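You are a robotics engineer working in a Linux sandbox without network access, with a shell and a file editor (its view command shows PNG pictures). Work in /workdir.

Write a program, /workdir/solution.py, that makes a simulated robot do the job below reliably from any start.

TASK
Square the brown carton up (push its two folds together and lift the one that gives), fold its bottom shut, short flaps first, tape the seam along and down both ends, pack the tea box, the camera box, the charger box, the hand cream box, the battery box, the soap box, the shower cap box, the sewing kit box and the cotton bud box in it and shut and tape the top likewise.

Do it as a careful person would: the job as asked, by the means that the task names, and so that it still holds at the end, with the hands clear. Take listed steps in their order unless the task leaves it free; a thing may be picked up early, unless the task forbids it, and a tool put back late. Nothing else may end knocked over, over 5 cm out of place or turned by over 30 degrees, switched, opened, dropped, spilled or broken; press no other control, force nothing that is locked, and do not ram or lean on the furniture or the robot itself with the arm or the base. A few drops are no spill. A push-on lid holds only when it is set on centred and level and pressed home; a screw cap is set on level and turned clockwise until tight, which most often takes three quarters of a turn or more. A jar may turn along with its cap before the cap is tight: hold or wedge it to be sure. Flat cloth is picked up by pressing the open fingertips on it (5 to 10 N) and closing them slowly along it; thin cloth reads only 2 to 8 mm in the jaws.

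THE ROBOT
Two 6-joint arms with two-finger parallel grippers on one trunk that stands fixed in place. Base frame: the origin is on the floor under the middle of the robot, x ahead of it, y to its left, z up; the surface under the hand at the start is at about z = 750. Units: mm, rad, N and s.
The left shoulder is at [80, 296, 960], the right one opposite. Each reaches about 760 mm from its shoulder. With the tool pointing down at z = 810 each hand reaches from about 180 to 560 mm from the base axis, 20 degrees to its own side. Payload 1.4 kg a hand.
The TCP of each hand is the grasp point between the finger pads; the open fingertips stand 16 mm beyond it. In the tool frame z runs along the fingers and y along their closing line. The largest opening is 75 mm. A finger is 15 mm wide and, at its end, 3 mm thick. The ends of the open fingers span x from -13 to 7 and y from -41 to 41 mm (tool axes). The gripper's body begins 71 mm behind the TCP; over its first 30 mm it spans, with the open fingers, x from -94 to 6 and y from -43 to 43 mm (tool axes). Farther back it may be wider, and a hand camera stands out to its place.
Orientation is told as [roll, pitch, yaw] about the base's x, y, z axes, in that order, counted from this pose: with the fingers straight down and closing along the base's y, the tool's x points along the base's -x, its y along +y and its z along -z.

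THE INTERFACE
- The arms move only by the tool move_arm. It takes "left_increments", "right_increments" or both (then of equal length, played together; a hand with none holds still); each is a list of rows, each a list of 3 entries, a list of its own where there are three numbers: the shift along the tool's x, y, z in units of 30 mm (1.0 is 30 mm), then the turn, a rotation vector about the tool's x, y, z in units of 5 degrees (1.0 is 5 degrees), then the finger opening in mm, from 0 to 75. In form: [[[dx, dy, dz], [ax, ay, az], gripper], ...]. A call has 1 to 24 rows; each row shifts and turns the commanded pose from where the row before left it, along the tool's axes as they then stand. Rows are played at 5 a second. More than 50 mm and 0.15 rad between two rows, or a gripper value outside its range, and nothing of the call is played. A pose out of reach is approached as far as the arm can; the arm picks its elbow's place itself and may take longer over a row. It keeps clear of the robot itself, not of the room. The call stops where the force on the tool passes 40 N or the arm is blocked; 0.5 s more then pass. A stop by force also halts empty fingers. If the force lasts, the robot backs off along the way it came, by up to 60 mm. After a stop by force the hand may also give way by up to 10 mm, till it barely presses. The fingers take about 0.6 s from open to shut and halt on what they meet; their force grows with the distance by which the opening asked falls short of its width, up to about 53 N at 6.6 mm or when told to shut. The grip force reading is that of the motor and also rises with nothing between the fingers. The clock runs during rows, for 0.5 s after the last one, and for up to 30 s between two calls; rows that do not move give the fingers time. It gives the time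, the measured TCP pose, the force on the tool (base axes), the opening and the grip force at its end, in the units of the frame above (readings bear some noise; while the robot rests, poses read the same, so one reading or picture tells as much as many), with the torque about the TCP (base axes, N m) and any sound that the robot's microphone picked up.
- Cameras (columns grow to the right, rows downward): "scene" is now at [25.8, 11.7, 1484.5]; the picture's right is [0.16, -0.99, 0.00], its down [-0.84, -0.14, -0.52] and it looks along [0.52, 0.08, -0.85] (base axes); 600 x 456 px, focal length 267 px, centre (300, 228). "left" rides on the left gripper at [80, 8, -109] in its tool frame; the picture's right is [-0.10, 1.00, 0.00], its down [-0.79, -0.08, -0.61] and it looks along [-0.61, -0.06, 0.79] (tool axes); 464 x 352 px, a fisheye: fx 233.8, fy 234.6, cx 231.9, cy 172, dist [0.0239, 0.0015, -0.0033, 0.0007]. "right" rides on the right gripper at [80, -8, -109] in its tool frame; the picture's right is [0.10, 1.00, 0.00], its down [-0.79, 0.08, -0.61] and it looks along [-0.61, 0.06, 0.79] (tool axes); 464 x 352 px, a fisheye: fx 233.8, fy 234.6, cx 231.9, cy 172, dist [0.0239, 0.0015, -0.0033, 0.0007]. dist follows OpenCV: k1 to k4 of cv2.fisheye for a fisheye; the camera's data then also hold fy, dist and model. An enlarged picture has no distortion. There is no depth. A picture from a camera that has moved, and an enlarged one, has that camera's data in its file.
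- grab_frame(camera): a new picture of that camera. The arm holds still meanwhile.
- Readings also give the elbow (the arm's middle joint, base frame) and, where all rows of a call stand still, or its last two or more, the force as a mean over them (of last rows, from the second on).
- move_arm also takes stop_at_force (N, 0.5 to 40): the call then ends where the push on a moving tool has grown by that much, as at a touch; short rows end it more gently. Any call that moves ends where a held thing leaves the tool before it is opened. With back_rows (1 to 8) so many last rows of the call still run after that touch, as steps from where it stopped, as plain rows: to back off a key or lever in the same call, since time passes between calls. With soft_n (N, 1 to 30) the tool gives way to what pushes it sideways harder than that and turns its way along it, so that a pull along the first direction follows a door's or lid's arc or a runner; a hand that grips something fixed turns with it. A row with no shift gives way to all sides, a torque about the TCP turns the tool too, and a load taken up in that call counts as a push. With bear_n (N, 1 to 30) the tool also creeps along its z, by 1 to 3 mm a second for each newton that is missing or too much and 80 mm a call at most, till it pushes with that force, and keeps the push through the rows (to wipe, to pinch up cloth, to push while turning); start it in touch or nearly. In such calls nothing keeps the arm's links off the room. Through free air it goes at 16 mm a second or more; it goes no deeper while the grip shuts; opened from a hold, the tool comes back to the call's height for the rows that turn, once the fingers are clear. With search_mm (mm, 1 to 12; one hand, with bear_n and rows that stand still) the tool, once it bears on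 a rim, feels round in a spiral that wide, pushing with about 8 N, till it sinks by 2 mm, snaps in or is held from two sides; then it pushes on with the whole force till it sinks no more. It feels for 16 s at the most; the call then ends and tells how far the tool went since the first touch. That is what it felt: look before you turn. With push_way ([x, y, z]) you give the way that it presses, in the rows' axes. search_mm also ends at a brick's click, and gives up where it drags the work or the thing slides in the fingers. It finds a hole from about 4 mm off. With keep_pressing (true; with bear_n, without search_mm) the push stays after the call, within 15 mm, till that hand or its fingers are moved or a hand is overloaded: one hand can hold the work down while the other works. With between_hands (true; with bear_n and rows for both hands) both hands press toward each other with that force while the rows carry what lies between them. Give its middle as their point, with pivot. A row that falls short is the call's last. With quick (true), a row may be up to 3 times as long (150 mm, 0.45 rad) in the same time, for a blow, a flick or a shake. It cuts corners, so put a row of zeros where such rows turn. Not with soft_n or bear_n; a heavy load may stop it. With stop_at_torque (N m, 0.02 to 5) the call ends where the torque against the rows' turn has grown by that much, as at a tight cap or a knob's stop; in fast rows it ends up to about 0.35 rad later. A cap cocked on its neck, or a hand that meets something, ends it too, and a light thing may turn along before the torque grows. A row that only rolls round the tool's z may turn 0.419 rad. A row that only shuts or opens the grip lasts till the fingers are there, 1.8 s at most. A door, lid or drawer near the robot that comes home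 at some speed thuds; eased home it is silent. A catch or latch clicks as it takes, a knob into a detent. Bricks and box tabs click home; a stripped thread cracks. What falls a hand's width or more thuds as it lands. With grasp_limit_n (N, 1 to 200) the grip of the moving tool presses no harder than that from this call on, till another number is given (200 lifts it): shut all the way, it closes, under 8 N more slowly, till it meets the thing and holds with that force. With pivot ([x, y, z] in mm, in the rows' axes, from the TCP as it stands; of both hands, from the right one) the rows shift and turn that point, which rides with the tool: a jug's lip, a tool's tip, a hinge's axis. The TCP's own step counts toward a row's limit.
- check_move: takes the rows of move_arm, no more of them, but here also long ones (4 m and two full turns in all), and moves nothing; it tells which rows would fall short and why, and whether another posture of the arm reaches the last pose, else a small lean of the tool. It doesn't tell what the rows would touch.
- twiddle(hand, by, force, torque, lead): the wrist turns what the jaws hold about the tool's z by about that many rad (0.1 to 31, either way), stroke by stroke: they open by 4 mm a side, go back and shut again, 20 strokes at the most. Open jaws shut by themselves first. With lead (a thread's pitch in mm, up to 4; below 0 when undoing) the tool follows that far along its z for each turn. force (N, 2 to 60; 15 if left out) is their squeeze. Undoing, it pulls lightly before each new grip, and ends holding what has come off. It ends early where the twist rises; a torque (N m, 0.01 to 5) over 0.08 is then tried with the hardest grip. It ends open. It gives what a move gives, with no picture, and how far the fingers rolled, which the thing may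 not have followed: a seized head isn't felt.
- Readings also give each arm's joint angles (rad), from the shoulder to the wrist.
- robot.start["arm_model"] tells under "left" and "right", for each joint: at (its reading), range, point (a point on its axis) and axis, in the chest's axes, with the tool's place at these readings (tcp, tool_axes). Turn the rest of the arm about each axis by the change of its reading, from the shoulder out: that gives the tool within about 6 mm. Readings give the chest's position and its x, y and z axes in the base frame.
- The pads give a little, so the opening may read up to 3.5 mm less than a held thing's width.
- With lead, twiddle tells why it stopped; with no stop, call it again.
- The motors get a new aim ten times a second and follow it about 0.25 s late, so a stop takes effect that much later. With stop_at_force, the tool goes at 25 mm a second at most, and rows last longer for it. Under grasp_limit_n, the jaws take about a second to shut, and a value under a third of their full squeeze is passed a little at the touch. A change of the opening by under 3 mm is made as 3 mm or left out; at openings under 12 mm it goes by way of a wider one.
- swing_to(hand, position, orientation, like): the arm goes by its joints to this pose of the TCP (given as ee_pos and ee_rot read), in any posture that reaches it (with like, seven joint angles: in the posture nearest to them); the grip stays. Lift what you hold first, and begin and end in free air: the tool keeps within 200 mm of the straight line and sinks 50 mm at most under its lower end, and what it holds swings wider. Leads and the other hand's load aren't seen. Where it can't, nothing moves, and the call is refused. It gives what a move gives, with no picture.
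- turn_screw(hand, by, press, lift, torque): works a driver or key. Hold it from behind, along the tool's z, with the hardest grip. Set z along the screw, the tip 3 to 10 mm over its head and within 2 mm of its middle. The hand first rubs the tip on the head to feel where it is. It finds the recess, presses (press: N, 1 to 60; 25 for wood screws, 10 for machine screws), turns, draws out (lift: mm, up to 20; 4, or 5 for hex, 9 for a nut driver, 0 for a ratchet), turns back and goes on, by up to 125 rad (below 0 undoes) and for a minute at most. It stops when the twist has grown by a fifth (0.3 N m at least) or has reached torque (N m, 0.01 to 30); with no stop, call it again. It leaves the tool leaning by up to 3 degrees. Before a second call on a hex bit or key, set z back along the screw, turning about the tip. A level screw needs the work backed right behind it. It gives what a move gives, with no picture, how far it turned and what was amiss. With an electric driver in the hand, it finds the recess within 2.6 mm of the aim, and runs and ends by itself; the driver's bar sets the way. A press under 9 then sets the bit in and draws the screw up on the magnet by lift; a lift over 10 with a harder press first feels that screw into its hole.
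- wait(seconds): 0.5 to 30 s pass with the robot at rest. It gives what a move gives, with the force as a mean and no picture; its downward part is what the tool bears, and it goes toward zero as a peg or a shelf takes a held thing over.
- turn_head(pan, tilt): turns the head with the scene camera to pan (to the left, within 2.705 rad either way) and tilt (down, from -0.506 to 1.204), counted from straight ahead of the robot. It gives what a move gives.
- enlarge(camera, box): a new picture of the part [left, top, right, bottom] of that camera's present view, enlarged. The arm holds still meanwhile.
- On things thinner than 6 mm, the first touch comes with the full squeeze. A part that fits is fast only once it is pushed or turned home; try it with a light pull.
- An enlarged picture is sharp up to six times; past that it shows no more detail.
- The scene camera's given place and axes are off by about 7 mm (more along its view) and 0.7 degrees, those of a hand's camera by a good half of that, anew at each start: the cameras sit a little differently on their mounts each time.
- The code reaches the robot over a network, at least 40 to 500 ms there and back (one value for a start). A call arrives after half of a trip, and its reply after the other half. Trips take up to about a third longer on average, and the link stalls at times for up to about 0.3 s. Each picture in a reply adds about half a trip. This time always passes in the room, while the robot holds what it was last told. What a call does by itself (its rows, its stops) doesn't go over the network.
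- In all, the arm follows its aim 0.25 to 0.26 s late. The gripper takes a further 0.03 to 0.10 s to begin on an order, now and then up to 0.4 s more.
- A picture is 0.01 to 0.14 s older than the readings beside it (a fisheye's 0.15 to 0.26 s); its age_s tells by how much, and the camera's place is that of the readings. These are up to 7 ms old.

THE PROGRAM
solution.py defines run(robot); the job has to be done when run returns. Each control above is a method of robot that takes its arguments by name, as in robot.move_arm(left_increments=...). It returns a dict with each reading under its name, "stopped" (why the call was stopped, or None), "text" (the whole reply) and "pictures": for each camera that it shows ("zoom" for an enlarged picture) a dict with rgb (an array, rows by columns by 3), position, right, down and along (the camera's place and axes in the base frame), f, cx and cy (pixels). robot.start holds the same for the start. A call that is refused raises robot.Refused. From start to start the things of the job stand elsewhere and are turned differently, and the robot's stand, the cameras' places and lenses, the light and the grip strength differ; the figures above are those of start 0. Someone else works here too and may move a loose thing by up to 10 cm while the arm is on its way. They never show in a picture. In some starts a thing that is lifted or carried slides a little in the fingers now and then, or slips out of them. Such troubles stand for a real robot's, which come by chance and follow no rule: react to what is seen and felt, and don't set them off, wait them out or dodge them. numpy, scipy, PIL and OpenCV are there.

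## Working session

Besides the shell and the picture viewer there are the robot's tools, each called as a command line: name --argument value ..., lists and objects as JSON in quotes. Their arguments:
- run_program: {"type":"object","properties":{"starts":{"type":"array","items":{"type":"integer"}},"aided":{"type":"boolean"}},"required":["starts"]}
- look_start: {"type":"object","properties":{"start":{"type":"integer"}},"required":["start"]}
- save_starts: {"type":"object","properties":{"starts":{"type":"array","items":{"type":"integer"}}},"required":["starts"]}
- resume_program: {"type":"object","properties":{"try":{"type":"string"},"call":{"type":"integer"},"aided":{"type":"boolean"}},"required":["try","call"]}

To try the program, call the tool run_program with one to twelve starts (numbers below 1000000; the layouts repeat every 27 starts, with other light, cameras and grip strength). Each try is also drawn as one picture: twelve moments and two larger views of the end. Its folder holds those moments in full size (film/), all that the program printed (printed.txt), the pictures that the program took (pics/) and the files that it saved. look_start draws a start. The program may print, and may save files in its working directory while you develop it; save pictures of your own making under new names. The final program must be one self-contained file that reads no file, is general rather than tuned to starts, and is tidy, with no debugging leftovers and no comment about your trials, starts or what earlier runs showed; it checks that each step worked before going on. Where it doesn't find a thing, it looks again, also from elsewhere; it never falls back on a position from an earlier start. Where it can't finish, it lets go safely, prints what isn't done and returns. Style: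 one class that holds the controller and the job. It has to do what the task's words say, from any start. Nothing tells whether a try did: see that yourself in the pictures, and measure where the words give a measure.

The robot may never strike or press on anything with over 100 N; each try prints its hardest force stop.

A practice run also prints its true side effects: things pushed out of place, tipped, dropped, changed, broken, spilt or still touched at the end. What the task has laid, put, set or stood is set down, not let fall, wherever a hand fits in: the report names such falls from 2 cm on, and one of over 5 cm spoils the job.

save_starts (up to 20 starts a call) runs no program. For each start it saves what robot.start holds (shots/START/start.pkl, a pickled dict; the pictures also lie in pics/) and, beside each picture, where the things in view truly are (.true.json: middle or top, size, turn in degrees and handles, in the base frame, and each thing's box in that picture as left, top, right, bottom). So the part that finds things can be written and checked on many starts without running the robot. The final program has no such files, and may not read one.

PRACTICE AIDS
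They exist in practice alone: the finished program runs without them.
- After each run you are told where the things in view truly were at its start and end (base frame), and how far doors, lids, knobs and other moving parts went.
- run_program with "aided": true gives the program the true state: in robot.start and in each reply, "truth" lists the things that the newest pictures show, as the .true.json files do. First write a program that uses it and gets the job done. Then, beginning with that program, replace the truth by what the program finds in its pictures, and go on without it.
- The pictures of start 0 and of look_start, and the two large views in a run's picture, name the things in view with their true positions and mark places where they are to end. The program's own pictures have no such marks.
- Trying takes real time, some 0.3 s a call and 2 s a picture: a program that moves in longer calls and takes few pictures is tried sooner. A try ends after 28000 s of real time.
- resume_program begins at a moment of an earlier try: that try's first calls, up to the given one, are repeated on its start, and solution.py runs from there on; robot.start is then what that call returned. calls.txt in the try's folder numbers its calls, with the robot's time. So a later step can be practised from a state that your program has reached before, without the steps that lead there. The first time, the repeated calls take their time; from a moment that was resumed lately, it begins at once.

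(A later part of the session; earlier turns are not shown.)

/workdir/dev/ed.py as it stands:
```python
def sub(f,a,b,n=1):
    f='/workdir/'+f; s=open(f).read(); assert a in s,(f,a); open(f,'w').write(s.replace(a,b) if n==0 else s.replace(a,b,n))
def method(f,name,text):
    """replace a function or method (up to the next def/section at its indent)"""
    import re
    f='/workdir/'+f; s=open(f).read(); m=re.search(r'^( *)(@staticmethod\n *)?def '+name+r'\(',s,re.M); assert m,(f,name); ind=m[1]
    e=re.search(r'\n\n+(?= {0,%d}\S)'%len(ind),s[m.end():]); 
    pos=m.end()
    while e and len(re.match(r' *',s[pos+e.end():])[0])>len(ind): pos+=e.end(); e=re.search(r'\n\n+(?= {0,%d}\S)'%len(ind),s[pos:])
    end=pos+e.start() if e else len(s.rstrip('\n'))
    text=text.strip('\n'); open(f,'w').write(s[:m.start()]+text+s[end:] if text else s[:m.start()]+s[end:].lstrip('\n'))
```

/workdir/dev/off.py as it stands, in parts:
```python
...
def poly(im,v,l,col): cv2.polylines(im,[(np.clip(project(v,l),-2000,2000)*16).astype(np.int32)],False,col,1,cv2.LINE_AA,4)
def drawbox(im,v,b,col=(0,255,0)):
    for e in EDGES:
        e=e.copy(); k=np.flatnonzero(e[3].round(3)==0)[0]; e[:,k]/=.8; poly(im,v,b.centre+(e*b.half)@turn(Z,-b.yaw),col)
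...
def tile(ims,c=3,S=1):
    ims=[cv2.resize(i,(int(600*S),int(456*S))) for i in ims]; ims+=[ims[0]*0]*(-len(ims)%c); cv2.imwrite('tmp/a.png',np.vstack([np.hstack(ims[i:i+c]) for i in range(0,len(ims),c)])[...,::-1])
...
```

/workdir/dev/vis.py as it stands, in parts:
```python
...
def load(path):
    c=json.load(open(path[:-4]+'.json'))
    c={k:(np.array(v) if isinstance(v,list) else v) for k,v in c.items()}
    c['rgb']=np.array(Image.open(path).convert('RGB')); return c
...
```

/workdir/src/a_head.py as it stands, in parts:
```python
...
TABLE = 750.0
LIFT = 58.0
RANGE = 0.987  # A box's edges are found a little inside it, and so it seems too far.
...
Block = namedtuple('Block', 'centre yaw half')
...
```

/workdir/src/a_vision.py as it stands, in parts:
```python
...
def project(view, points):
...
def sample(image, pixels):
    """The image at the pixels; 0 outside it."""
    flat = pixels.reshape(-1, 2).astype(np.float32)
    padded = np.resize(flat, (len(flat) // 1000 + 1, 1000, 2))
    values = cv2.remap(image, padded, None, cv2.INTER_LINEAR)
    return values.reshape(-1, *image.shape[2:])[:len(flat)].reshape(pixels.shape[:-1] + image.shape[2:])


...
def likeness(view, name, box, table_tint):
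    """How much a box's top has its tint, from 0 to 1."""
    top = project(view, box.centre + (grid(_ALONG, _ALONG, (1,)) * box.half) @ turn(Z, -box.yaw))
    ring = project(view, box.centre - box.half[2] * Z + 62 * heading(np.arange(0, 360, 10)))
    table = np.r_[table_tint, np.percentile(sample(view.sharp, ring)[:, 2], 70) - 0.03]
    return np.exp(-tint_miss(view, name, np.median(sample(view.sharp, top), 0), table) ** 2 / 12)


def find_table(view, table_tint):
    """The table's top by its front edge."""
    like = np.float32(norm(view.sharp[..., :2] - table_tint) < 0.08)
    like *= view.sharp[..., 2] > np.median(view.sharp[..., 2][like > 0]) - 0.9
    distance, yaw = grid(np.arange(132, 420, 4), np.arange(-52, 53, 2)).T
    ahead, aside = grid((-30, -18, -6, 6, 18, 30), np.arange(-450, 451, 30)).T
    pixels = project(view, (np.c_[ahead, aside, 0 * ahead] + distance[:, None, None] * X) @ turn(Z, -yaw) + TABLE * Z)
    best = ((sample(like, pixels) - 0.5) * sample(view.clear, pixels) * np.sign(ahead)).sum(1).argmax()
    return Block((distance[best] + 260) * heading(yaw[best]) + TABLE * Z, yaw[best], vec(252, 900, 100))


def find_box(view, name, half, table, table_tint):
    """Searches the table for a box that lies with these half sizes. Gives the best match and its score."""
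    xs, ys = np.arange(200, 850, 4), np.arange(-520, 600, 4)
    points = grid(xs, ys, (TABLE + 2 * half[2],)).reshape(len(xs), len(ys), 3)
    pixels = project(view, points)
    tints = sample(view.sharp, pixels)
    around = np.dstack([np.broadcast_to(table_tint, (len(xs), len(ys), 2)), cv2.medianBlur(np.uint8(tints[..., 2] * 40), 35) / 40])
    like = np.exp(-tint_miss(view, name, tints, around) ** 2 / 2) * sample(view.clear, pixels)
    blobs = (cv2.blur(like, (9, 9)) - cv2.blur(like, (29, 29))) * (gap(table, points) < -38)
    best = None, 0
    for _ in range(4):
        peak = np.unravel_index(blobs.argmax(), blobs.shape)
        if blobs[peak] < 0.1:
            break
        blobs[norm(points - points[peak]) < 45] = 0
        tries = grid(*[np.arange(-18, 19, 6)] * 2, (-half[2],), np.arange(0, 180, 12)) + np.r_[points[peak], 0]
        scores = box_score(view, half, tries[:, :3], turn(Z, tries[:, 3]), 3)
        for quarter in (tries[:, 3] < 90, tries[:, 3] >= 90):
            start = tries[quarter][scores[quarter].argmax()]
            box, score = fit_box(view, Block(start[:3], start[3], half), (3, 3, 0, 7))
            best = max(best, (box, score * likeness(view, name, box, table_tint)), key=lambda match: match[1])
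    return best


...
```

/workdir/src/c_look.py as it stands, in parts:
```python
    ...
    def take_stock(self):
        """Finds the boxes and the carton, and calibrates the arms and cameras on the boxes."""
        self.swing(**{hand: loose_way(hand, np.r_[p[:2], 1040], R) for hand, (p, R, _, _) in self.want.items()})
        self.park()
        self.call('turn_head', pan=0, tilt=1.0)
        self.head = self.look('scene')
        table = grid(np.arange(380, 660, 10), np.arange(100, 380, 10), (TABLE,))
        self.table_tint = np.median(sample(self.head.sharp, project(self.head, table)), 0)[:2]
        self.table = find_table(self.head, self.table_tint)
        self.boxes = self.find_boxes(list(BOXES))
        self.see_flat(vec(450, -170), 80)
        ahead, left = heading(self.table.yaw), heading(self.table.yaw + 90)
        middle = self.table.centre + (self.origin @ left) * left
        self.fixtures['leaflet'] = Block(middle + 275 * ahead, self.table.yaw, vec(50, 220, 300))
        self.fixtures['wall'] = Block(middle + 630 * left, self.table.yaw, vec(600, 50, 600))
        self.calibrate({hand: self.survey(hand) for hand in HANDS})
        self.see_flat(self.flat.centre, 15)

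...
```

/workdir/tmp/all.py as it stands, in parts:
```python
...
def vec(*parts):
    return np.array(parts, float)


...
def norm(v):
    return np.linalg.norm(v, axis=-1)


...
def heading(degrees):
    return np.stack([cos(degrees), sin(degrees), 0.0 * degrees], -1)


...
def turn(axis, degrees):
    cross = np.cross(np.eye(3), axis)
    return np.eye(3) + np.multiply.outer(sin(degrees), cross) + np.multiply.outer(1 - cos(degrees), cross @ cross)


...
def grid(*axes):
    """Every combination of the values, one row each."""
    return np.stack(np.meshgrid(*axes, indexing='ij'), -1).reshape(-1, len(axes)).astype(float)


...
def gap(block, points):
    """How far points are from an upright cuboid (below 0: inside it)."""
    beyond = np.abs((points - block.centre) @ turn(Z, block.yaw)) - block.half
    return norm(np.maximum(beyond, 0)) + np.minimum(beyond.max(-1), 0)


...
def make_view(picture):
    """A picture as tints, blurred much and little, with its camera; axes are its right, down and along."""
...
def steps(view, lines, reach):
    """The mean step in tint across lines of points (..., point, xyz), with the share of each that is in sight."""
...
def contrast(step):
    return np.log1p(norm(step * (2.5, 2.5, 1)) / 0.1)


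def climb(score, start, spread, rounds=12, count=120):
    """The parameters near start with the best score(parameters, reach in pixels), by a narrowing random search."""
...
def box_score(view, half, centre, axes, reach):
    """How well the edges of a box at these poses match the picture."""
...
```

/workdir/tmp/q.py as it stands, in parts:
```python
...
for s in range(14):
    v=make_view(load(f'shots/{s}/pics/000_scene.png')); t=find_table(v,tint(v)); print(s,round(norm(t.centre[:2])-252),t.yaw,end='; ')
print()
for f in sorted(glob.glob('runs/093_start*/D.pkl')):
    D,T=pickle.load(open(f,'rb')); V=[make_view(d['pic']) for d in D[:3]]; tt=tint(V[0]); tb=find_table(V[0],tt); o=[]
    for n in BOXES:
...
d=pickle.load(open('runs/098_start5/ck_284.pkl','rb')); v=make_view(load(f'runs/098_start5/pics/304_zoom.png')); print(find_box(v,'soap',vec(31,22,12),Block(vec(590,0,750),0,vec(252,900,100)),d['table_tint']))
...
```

View /workdir/tmp/a.png

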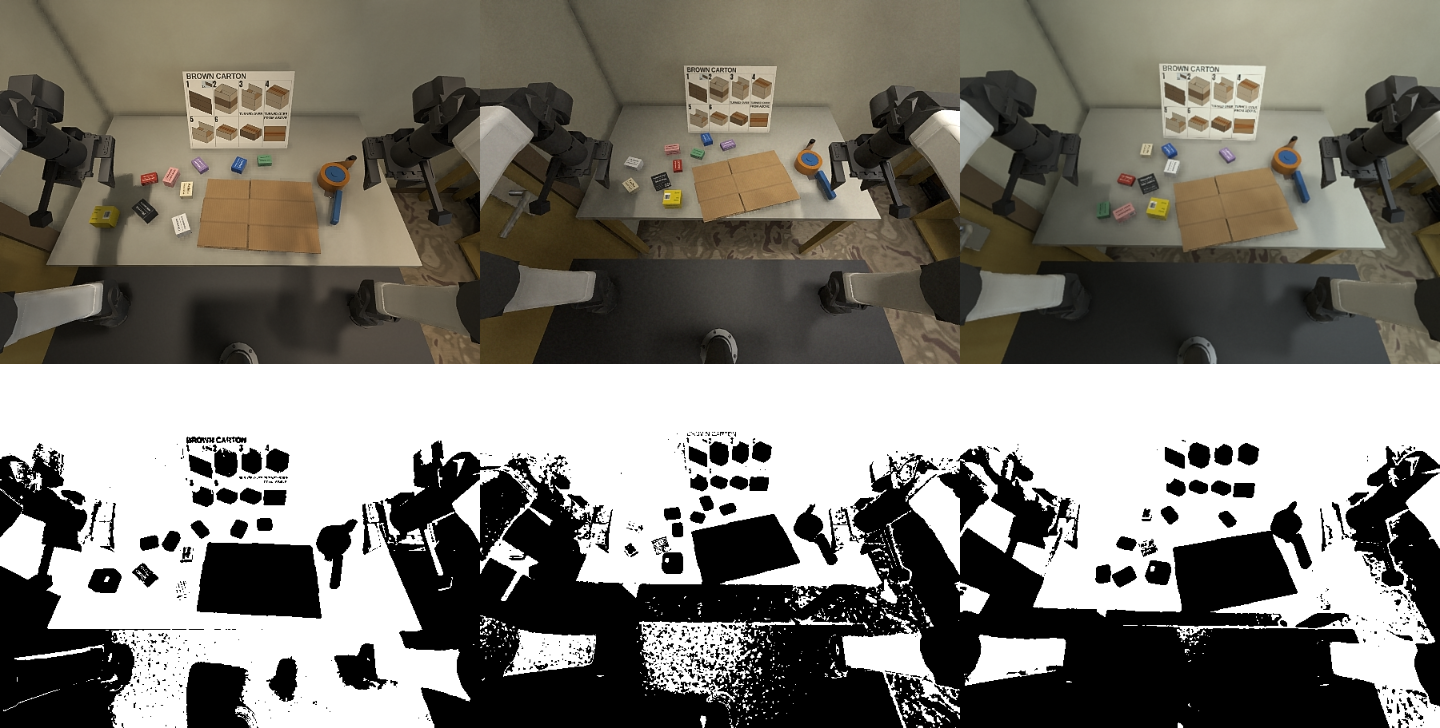

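```bash
cd /workdir && python3 - <<'E'
import sys; sys.path.insert(0,'dev')
from ed import *
method('src/a_vision.py','find_table','''
def find_table(view):
    """The table's top by its front edge, and its tint."""
    tint = np.median(sample(view.sharp, project(view, grid(np.arange(380, 660, 10), np.arange(100, 380, 10), (TABLE,)))), 0)
    like = np.float32(norm(view.sharp[..., :2] - tint[:2]) < 0.08) * (view.sharp[..., 2] > tint[2] - 0.45)
    distance, yaw = grid(np.arange(100, 420, 4), np.arange(-52, 53, 2)).T
    ahead, aside = grid((-30, -18, -6, 6, 18, 30), np.arange(-450, 451, 30)).T
    pixels = project(view, (np.c_[ahead, aside, 0 * ahead] + distance[:, None, None] * X) @ turn(Z, -yaw) + TABLE * Z)
    best = ((sample(like, pixels) - 0.5) * sample(view.clear, pixels) * np.sign(ahead)).sum(1).argmax()
    return Block((distance[best] + 260) * heading(yaw[best]) + TABLE * Z, yaw[best], vec(252, 900, 100)), tint[:2]
''')
sub('src/c_look.py','''        table = grid(np.arange(380, 660, 10), np.arange(100, 380, 10), (TABLE,))
        self.table_tint = np.median(sample(self.head.sharp, project(self.head, table)), 0)[:2]
        self.table = find_table(self.head, self.table_tint)
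''','''        self.table, self.table_tint = find_table(self.head)
''')
sub('tmp/q.py','t=find_table(v,tint(v))','t=find_table(v)[0]',0); sub('tmp/q.py','tb=find_table(V[0],tt)','tb=find_table(V[0])[0]')
E
python3 tmp/q.py | head -8
```

```text
0 236 -2.0; 1 284 0.0; 2 348 0.0; 3 288 -2.0; 4 144 -46.0; 5 336 0.0; 6 324 0.0; 7 192 0.0; 8 284 -2.0; 9 244 0.0; 10 340 0.0; 11 240 0.0; 12 248 0.0; 13 328 -2.0; 
start0 240 -2.0 tea 2.2 cam 1.9 cha 1.2 han 1.4(0.8) bat 2.2 soa 1.1 sho 1.6 sew 2.3 cot 1.7
start2 348 0.0 tea 2.5 cam 1.7 cha 1.4(0.9) han 1.5 bat 2.1 soa 1.3 sho 1.8 sew 2.2 cot 1.7
start3 288 0.0 tea 2.2 cam 1.6 cha 1.3(0.9) han 1.5 bat 2.2 soa 1.3 sho 1.7 sew 2.3 cot 1.7
start5 336 -2.0 tea 2.5(0.3) cam 2.0 cha 1.7 han 1.6 bat 2.3 soa 1.3 sho 1.7 sew 2.3 cot 1.8
start6 332 -2.0 tea 2.2 cam 2.2 cha 1.2(0.8) han 1.5 bat 2.3 soa 1.4(1.0) sho 1.8 sew 2.7 cot 1.9
start7 192 0.0 tea 2.4(0.6) cam 2.0 cha 1.3 han 1.4 bat 2.3 soa 1.3 sho 1.9(0.5) sew 2.5 cot 1.8
(Block(centre=array([359.6, 430.6, 762. ]), yaw=np.float64(12.265765383967407), half=array([31., 22., 12.])), np.float64(1.333984973930734))
```

```bash
cd /workdir && python3 - <<'E'
import sys; sys.path.insert(0,'dev')
from ed import *
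sub('src/a_vision.py','''            best = max(best, (box, score * likeness(view, name, box, table_tint)), key=lambda match: match[1])
''','''            score *= likeness(view, name, box, table_tint) * (gap(table, box.centre) < -32)
            best = max(best, (box, score), key=lambda match: match[1])
''')
E
python3 tmp/q.py | sed -n 8p; cat dev/gun.py | head -60
cat > tmp/r.py <<'E'
exec(open('dev/off.py').read().split('if __name__')[0])
ims=[]
for s in (0,2,3,5,6,7):
    D,T=pickle.load(open(f'runs/093_start{s}/D.pkl','rb')); print(s,[(i,d['kind']) for i,d in enumerate(D) if d['kind'] in('gun','zoom')],T['blue tape gun'])
    ims+=[d['pic']['rgb'] for d in D if d['kind']=='gun'][:1]
tile(ims,3,.8)
E
python3 tmp/r.py
```

```text
(Block(centre=array([668.6, 225.8, 762. ]), yaw=np.float64(68.73713322095821), half=array([31., 22., 12.])), np.float64(1.2219109743685115))
TG=axes(V(0,0,-1),V(0,-1,0))
ROLLER=V(187,-33,0)
def gpose(roller,trav,lean):
    trav=np.radians(trav)
    d=V(np.cos(trav),np.sin(trav),0); l=np.radians(lean)
    a=-V(0,0,1)*np.cos(l)-d*np.sin(l); b=-d*np.cos(l)+V(0,0,1)*np.sin(l)
    G=np.c_[a,b,np.cross(a,b)]
    return roller-G@ROLLER,G@TG
GW=(V(0,0,5.0),V(54,-15,0))
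def gcmd(roller,trav,lean,F=(0,0,0)): return loaded('right',gpose(np.asarray(roller,float),trav,lean),GW,(F,TG.T@ROLLER))
def groller(s): p,R=s.pose('right'); return p+R@TG.T@ROLLER
def gst(s,k,tag,c=None,w=55):
    z=s.zo(k.P(90,0,0) if c is None else c,w); g=s.T.get('blue tape gun'); r=groller(s)-k.c
    print(tag,'roller(read)',V(r@k.u,r@k.v,r[2]),'F',s.r['right_wrist_force'],g and [g[i] for i in('centre','handles','tilt')],s.heard); s.ang(); s.heard=[]
def gc(k,a,z,l,Fu=0,Fz=0,b=0,t=0,yw=0):
    r=k.P(a,b,z); p,R=gpose(r,np.degrees(np.arctan2(-k.u[1],-k.u[0]))+yw,l); Q=rv(k.u*np.radians(t))
    return loaded('right',(r+Q@(p-r),Q@R),GW,(k.u*Fu+Z*Fz,TG.T@ROLLER))
def gline(s,k,t):
    r=groller(s)-k.c; ax=s.pose('right')[1][:,2]; print(t,V(r@k.u,r@k.v,r[2]),'axis up %.1f yaw %.1f'%(np.degrees(ax[2]),np.degrees(-ax@k.u)),s.r['right_wrist_force'],[h[7:] for h in s.heard]); s.heard=[]
0 [(1, 'zoom'), (2, 'zoom'), (3, 'zoom'), (24, 'gun')] {'name': 'blue tape gun', 'centre': [550.0, -367.0, 779.0], 'size': [307.0, 125.0, 58.0], 'yaw': 3.0, 'tilt': 0, 'foot_top_z': [750.0, 808.0], 'handles': [[457.0, -390.0, 779.0]]}
2 [(1, 'zoom'), (2, 'zoom'), (3, 'zoom'), (24, 'gun')] {'name': 'blue tape gun', 'centre': [577.0, -488.0, 779.0], 'size': [307.0, 125.0, 58.0], 'yaw': 19.0, 'tilt': 0, 'foot_top_z': [750.0, 808.0], 'handles': [[495.0, -535.0, 779.0]]}
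3 [(1, 'zoom'), (2, 'zoom'), (3, 'zoom'), (24, 'gun')] {'name': 'blue tape gun', 'centre': [517.0, -479.0, 779.0], 'size': [307.0, 125.0, 58.0], 'yaw': -17.0, 'tilt': 0, 'foot_top_z': [750.0, 808.0], 'handles': [[423.0, -468.0, 779.0]]}
5 [(1, 'zoom'), (2, 'zoom'), (3, 'zoom'), (24, 'gun')] {'name': 'blue tape gun', 'centre': [517.0, -467.0, 779.0], 'size': [307.0, 125.0, 58.0], 'yaw': 5.0, 'tilt': 0, 'foot_top_z': [750.0, 808.0], 'handles': [[425.0, -492.0, 779.0]]}
6 [(1, 'zoom'), (2, 'zoom'), (3, 'zoom'), (24, 'gun')] {'name': 'blue tape gun', 'centre': [561.0, -412.0, 779.0], 'size': [307.0, 125.0, 58.0], 'yaw': 9.0, 'tilt': 0, 'foot_top_z': [750.0, 808.0], 'handles': [[472.0, -444.0, 779.0]]}
7 [(1, 'zoom'), (2, 'zoom'), (3, 'zoom'), (24, 'gun')] {'name': 'blue tape gun', 'centre': [471.0, -357.0, 779.0], 'size': [307.0, 125.0, 58.0], 'yaw': -19.0, 'tilt': 0, 'foot_top_z': [750.0, 808.0], 'handles': [[377.0, -342.0, 779.0]]}
```

View /workdir/tmp/a.png

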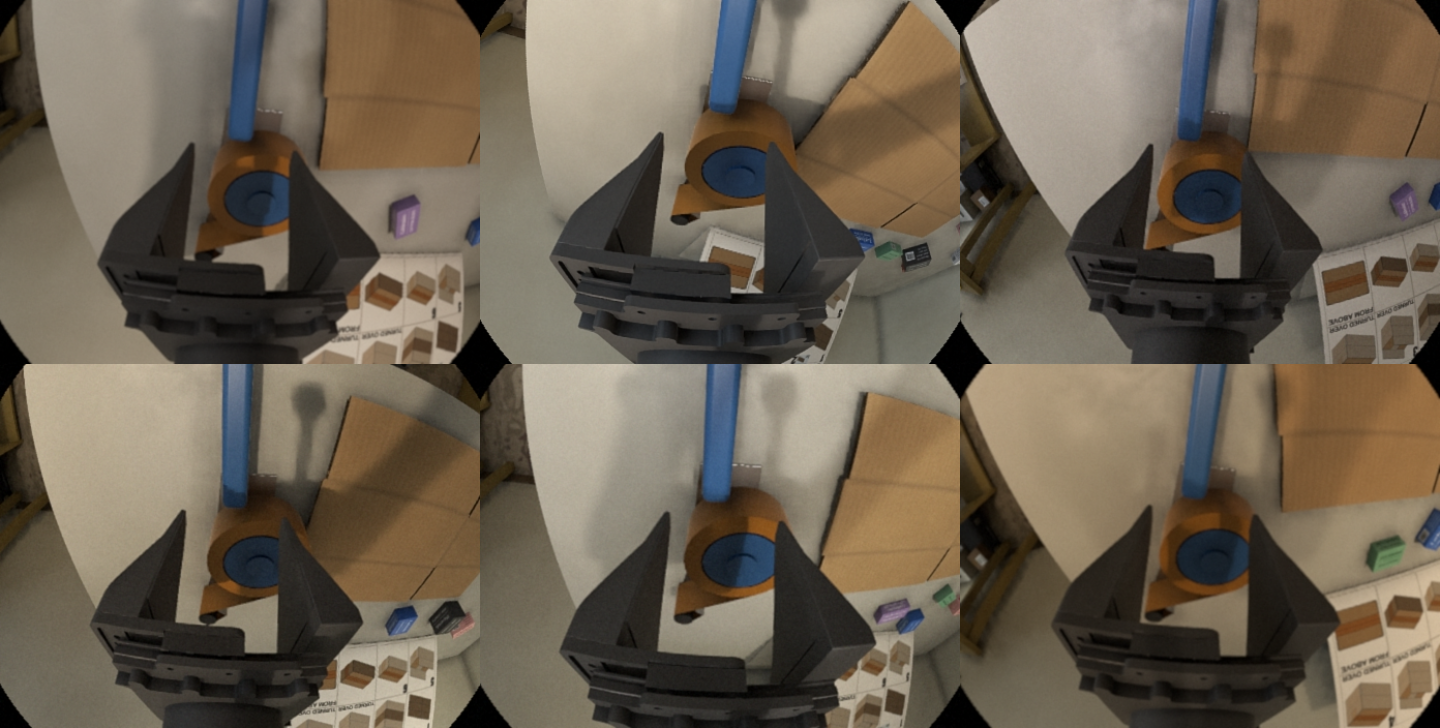

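```bash
cd /workdir && cat > tmp/r.py <<'E'
exec(open('dev/off.py').read().split('if __name__')[0])
ims=[]
for s,z in ((7,808),(7,795),(0,808),(0,795)):
    D,T=pickle.load(open(f'runs/093_start{s}/D.pkl','rb')); g=T['blue tape gun']; v=make_view(D[3]['pic'])
    a,b=np.meshgrid(np.arange(-100,280,.5),np.arange(140,-100,-.5)); P=vec(*g['handles'][0][:2],z)+np.dstack([a,b,0*a])@turn(Z,-g['yaw'])
    im=sample(D[3]['pic']['rgb'],project(v,P)).copy()
    for x in range(-100,280,20): im[::4,(x+100)*2]=(255,255,255) if x%100 else (0,255,0)
    for y in range(140,-100,-20): im[(140-y)*2,::4]=(255,255,255) if y%100 else (0,255,0)
    ims.append(im)
cv2.imwrite('tmp/a.png',np.vstack([np.hstack(ims[:2]),np.hstack(ims[2:])])[...,::-1])
E
python3 tmp/r.py
```

```text
(no output)
```

View /workdir/tmp/a.png

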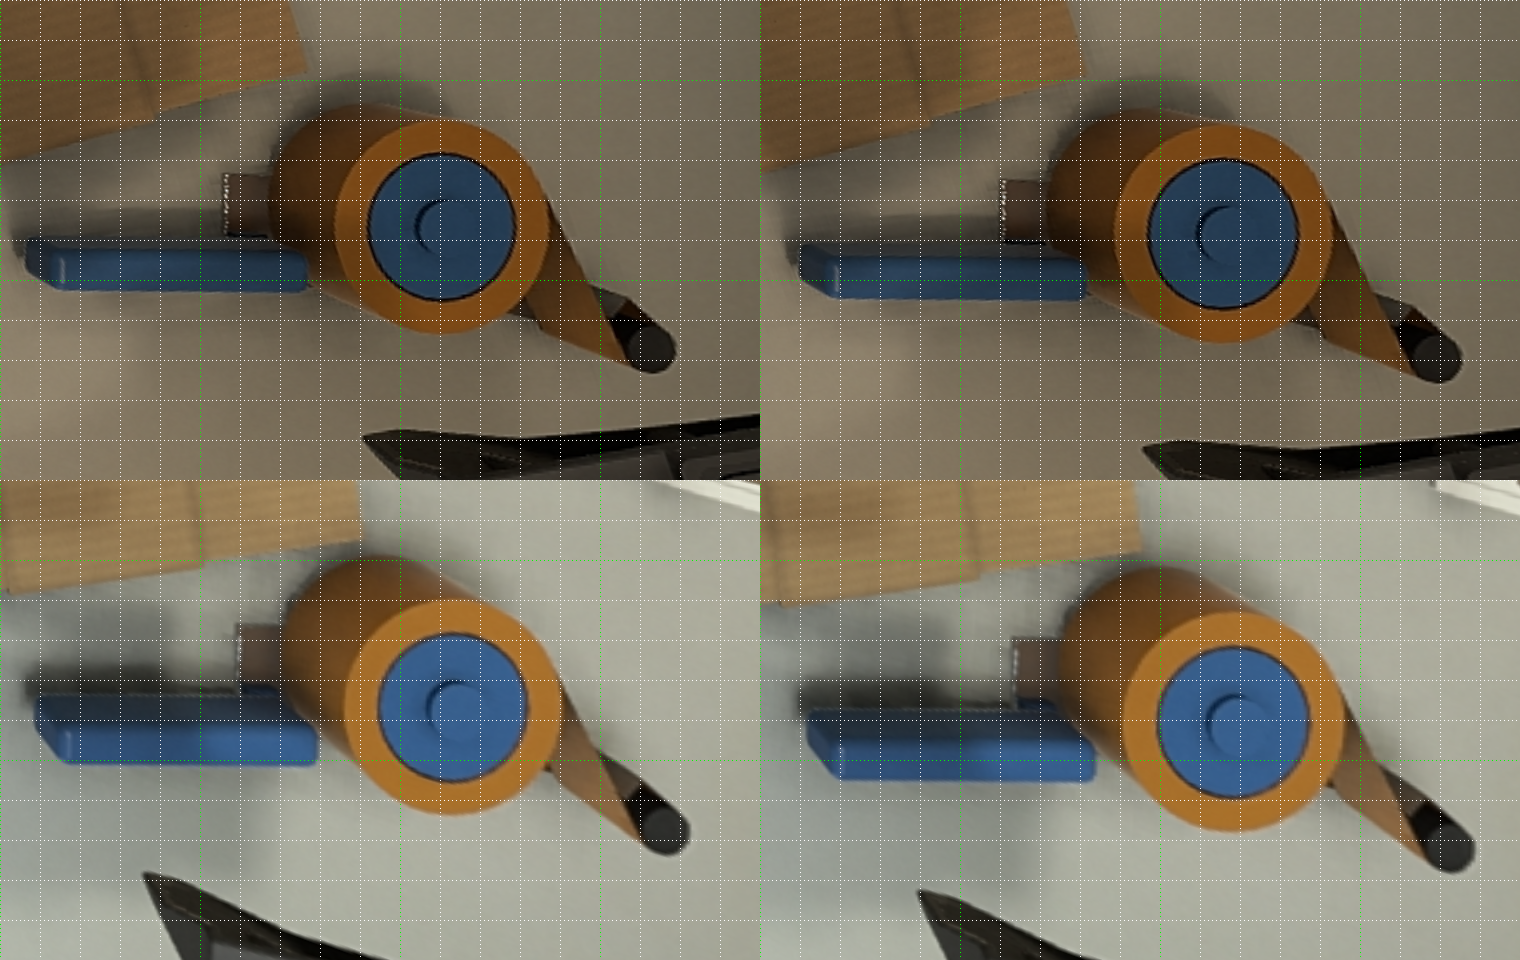

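```bash
cd /workdir && cat > src/a_xgun.py <<'E'


def ring(radius, angles):
    """Points on the upper face of the lying gun's roll, from the place on the handle where it is gripped."""
    return vec(82, 25, 24) + radius * heading(angles)


def find_gun(view):
    """The grip and yaw of the lying tape gun by its blue hub and handle and its orange roll, and how well they match."""
    def share(mask, places, yaws, points):
        pixels = project(view, places[:, None] + points @ turn(Z, -yaws))
        return (sample(mask, pixels).sum(1)) / (sample(view.clear, pixels).sum(1) + 0.1 * len(points))

    def edge_score(x, reach):
        axes = turn(Z, x[:, 3])
        step, seen = steps(view, x[:, None, None, :3] + rims @ axes.transpose(0, 2, 1)[:, None], reach)
        return (contrast(step) * seen).mean(1) + box_score(view, vec(60, 11, 16), x[:, :3] + axes @ vec(-48, 0, -1), axes, reach)

    warmth = view.sharp[..., 0] - view.sharp[..., 1]
    warmth -= np.median(warmth[view.clear > 0])
    blue, orange = np.float32(warmth < -0.45) * view.clear, np.float32(warmth > 0.55) * view.clear
    around, handle = np.arange(0, 360, 24), grid(np.arange(-100, 5, 8), (-5, 5), (12,))
    places = grid(np.arange(220, 820, 7), np.arange(-760, -120, 7), (GUN_GRIP,))
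    hubs = share(blue, places, 0, ring(27, around)) * share(orange, places, 0, ring(46, around))
    yaws = np.arange(-180, 180, 3)
    places = places[hubs.argmax()] + ring(0, 0) - ring(0, 0) @ turn(Z, -yaws)
    handles = share(blue, places, yaws, handle)
    best = np.argmax(np.convolve(handles, np.ones(3), 'same'))
    rims = np.concatenate([ring(radius, around[:, None] + np.linspace(-10, 10, 7)) for radius in (37.5, 55)])
    x = climb(edge_score, (*places[best], yaws[best]), (5, 5, 3, 3), 18)[0]
    return x[:3], x[3], min(hubs.max(), handles[best])
E
python3 - <<'E'
import sys; sys.path.insert(0,'dev')
from ed import *
sub('src/a_head.py','LIFT = 58.0','GUN_GRIP = 780.0\nLIFT = 58.0')
E
cat > tmp/r.py <<'E'
exec(open('dev/off.py').read().split('if __name__')[0])
ims=[]
def drawgun(im,v,p,yaw):
    drawbox(im,v,Block(p+turn(Z,yaw)@vec(-48,0,-1),yaw,vec(60,11,16)))
    for r in 37.5,55: poly(im,v,p+ring(r,np.arange(0,361,10))@turn(Z,-yaw),(0,255,0))
for s in (0,2,3,5,6,7):
    D,T=pickle.load(open(f'runs/093_start{s}/D.pkl','rb')); g=T['blue tape gun']; tr=vec(*g['handles'][0][:2],780)+48*heading(g['yaw'])
    for i in (24,3):
        v=make_view(D[i]['pic']); t=time.time(); p,yaw,sc=find_gun(v); print(s,i,p-tr,round(yaw-g['yaw'],1),round(sc,2),round(time.time()-t,2))
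        im=D[i]['pic']['rgb'].copy(); drawgun(im,v,p,yaw)
        if s in(0,2,7): ims.append(im)
tile(ims[::2]+ims[1::2],3,.8)
E
python3 tmp/r.py
```

```text
0 24 [ 11.9   3.1 -11.1] 1.1 0.61 0.14
0 3 [ 6.7 -5.6 -9.1] 0.2 0.83 0.1
2 24 [ 3.5 -8.2 -9.7] -1.5 0.52 0.11
2 3 [ 14.9  -4.2 -12.7] -0.5 0.44 0.1
3 24 [ 10.2  -9.3 -13.3] 0.2 0.61 0.13
3 3 [ 12.  -12.3 -25. ] 0.5 0.22 0.1
5 24 [ 14.2   3.5 -19.7] 4.5 0.39 0.13
5 3 [  2.  -13.3  -6.5] 0.5 0.72 0.1
6 24 [16.6 -3.   5.8] 2.7 0.5 0.14
6 3 [-8.  -0.7 -3.3] 0.9 0.83 0.1
7 24 [  5.5  -2.9 -11.3] -0.3 0.69 0.13
7 3 [  3.6  -4.4 -13.7] 0.0 0.83 0.1
```

View /workdir/tmp/a.png

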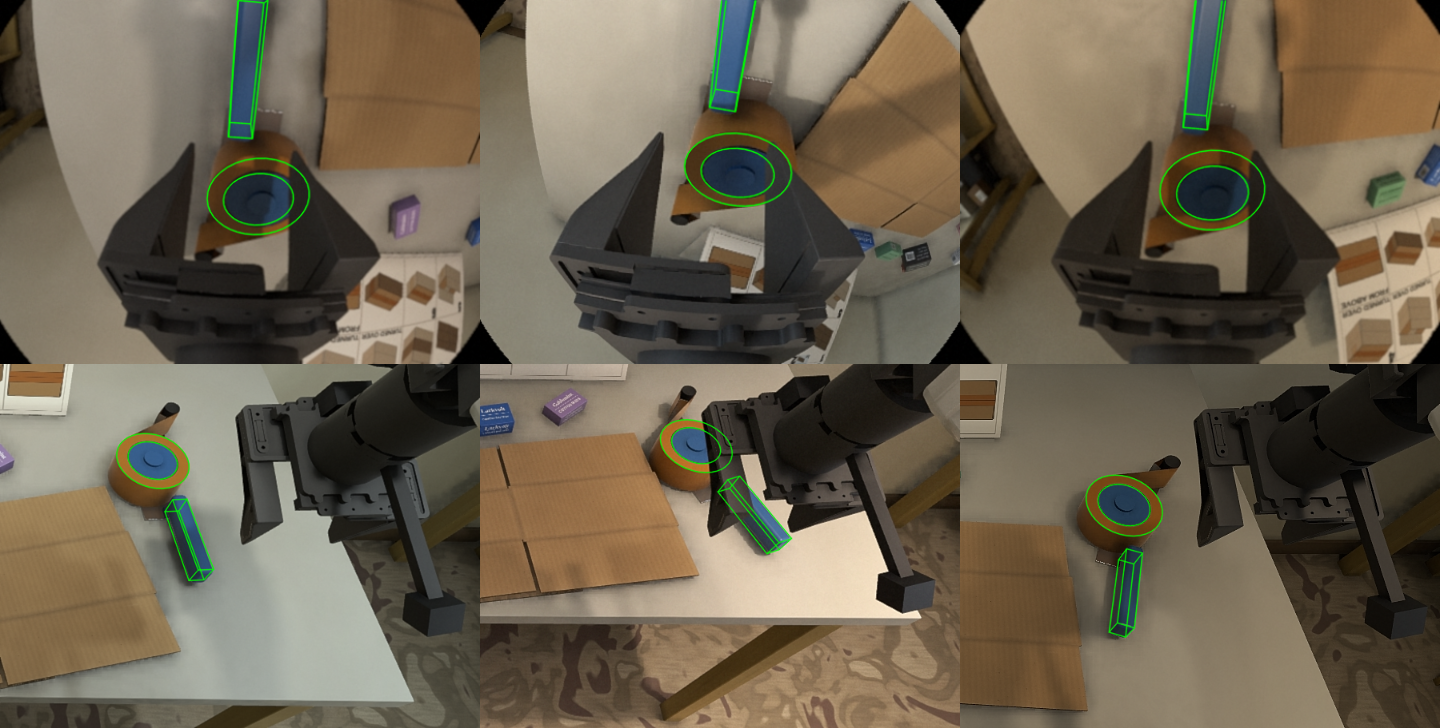

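```bash
cd /workdir && cat > tmp/r.py <<'E'
exec(open('dev/off.py').read().split('if __name__')[0]); from vis import load
FLAT=[(375,-38,12),(470,-60,0),(500,-131,7),(456,-123,-12),(325,-192,-43),(520,-110,0),(481,-19,15),(377,15,-3),(442,-74,-10),(420,-10,0),(524,-111,-17),(410,-70,4),(389,-138,-5),(466,-101,4)]
ims=[]
def top(pic,s):
    v=make_view(pic); a,b=np.meshgrid(np.arange(700,-900,-3.4),np.arange(950,100,-3.4)); im=sample(pic['rgb'],project(v,np.dstack([b,a,0*a+750]))).copy()
    for y in range(600,-900,-100): im[::4,int((700-y)/3.4)]=(255,255,255) if y%500 else (0,255,0)
    for x in range(200,900,100): im[int((950-x)/3.4),::4]=(255,255,255) if x%500 else (0,255,0)
    cv2.putText(im,f'{s} y0={FLAT[s][1]}',(3,15),0,.5,(255,255,0)); ims.append(im)
for s in (0,2,3,5,6,7): top(pickle.load(open(f'runs/093_start{s}/D.pkl','rb'))[0][0]['pic'],s)
for s in (4,9,12): top(load(f'shots/{s}/pics/000_scene.png'),s)
cv2.imwrite('tmp/a.png',np.vstack([np.hstack(ims[i:i+3]) for i in(0,3,6)])[...,::-1])
E
python3 tmp/r.py
```

```text
(no output)
```

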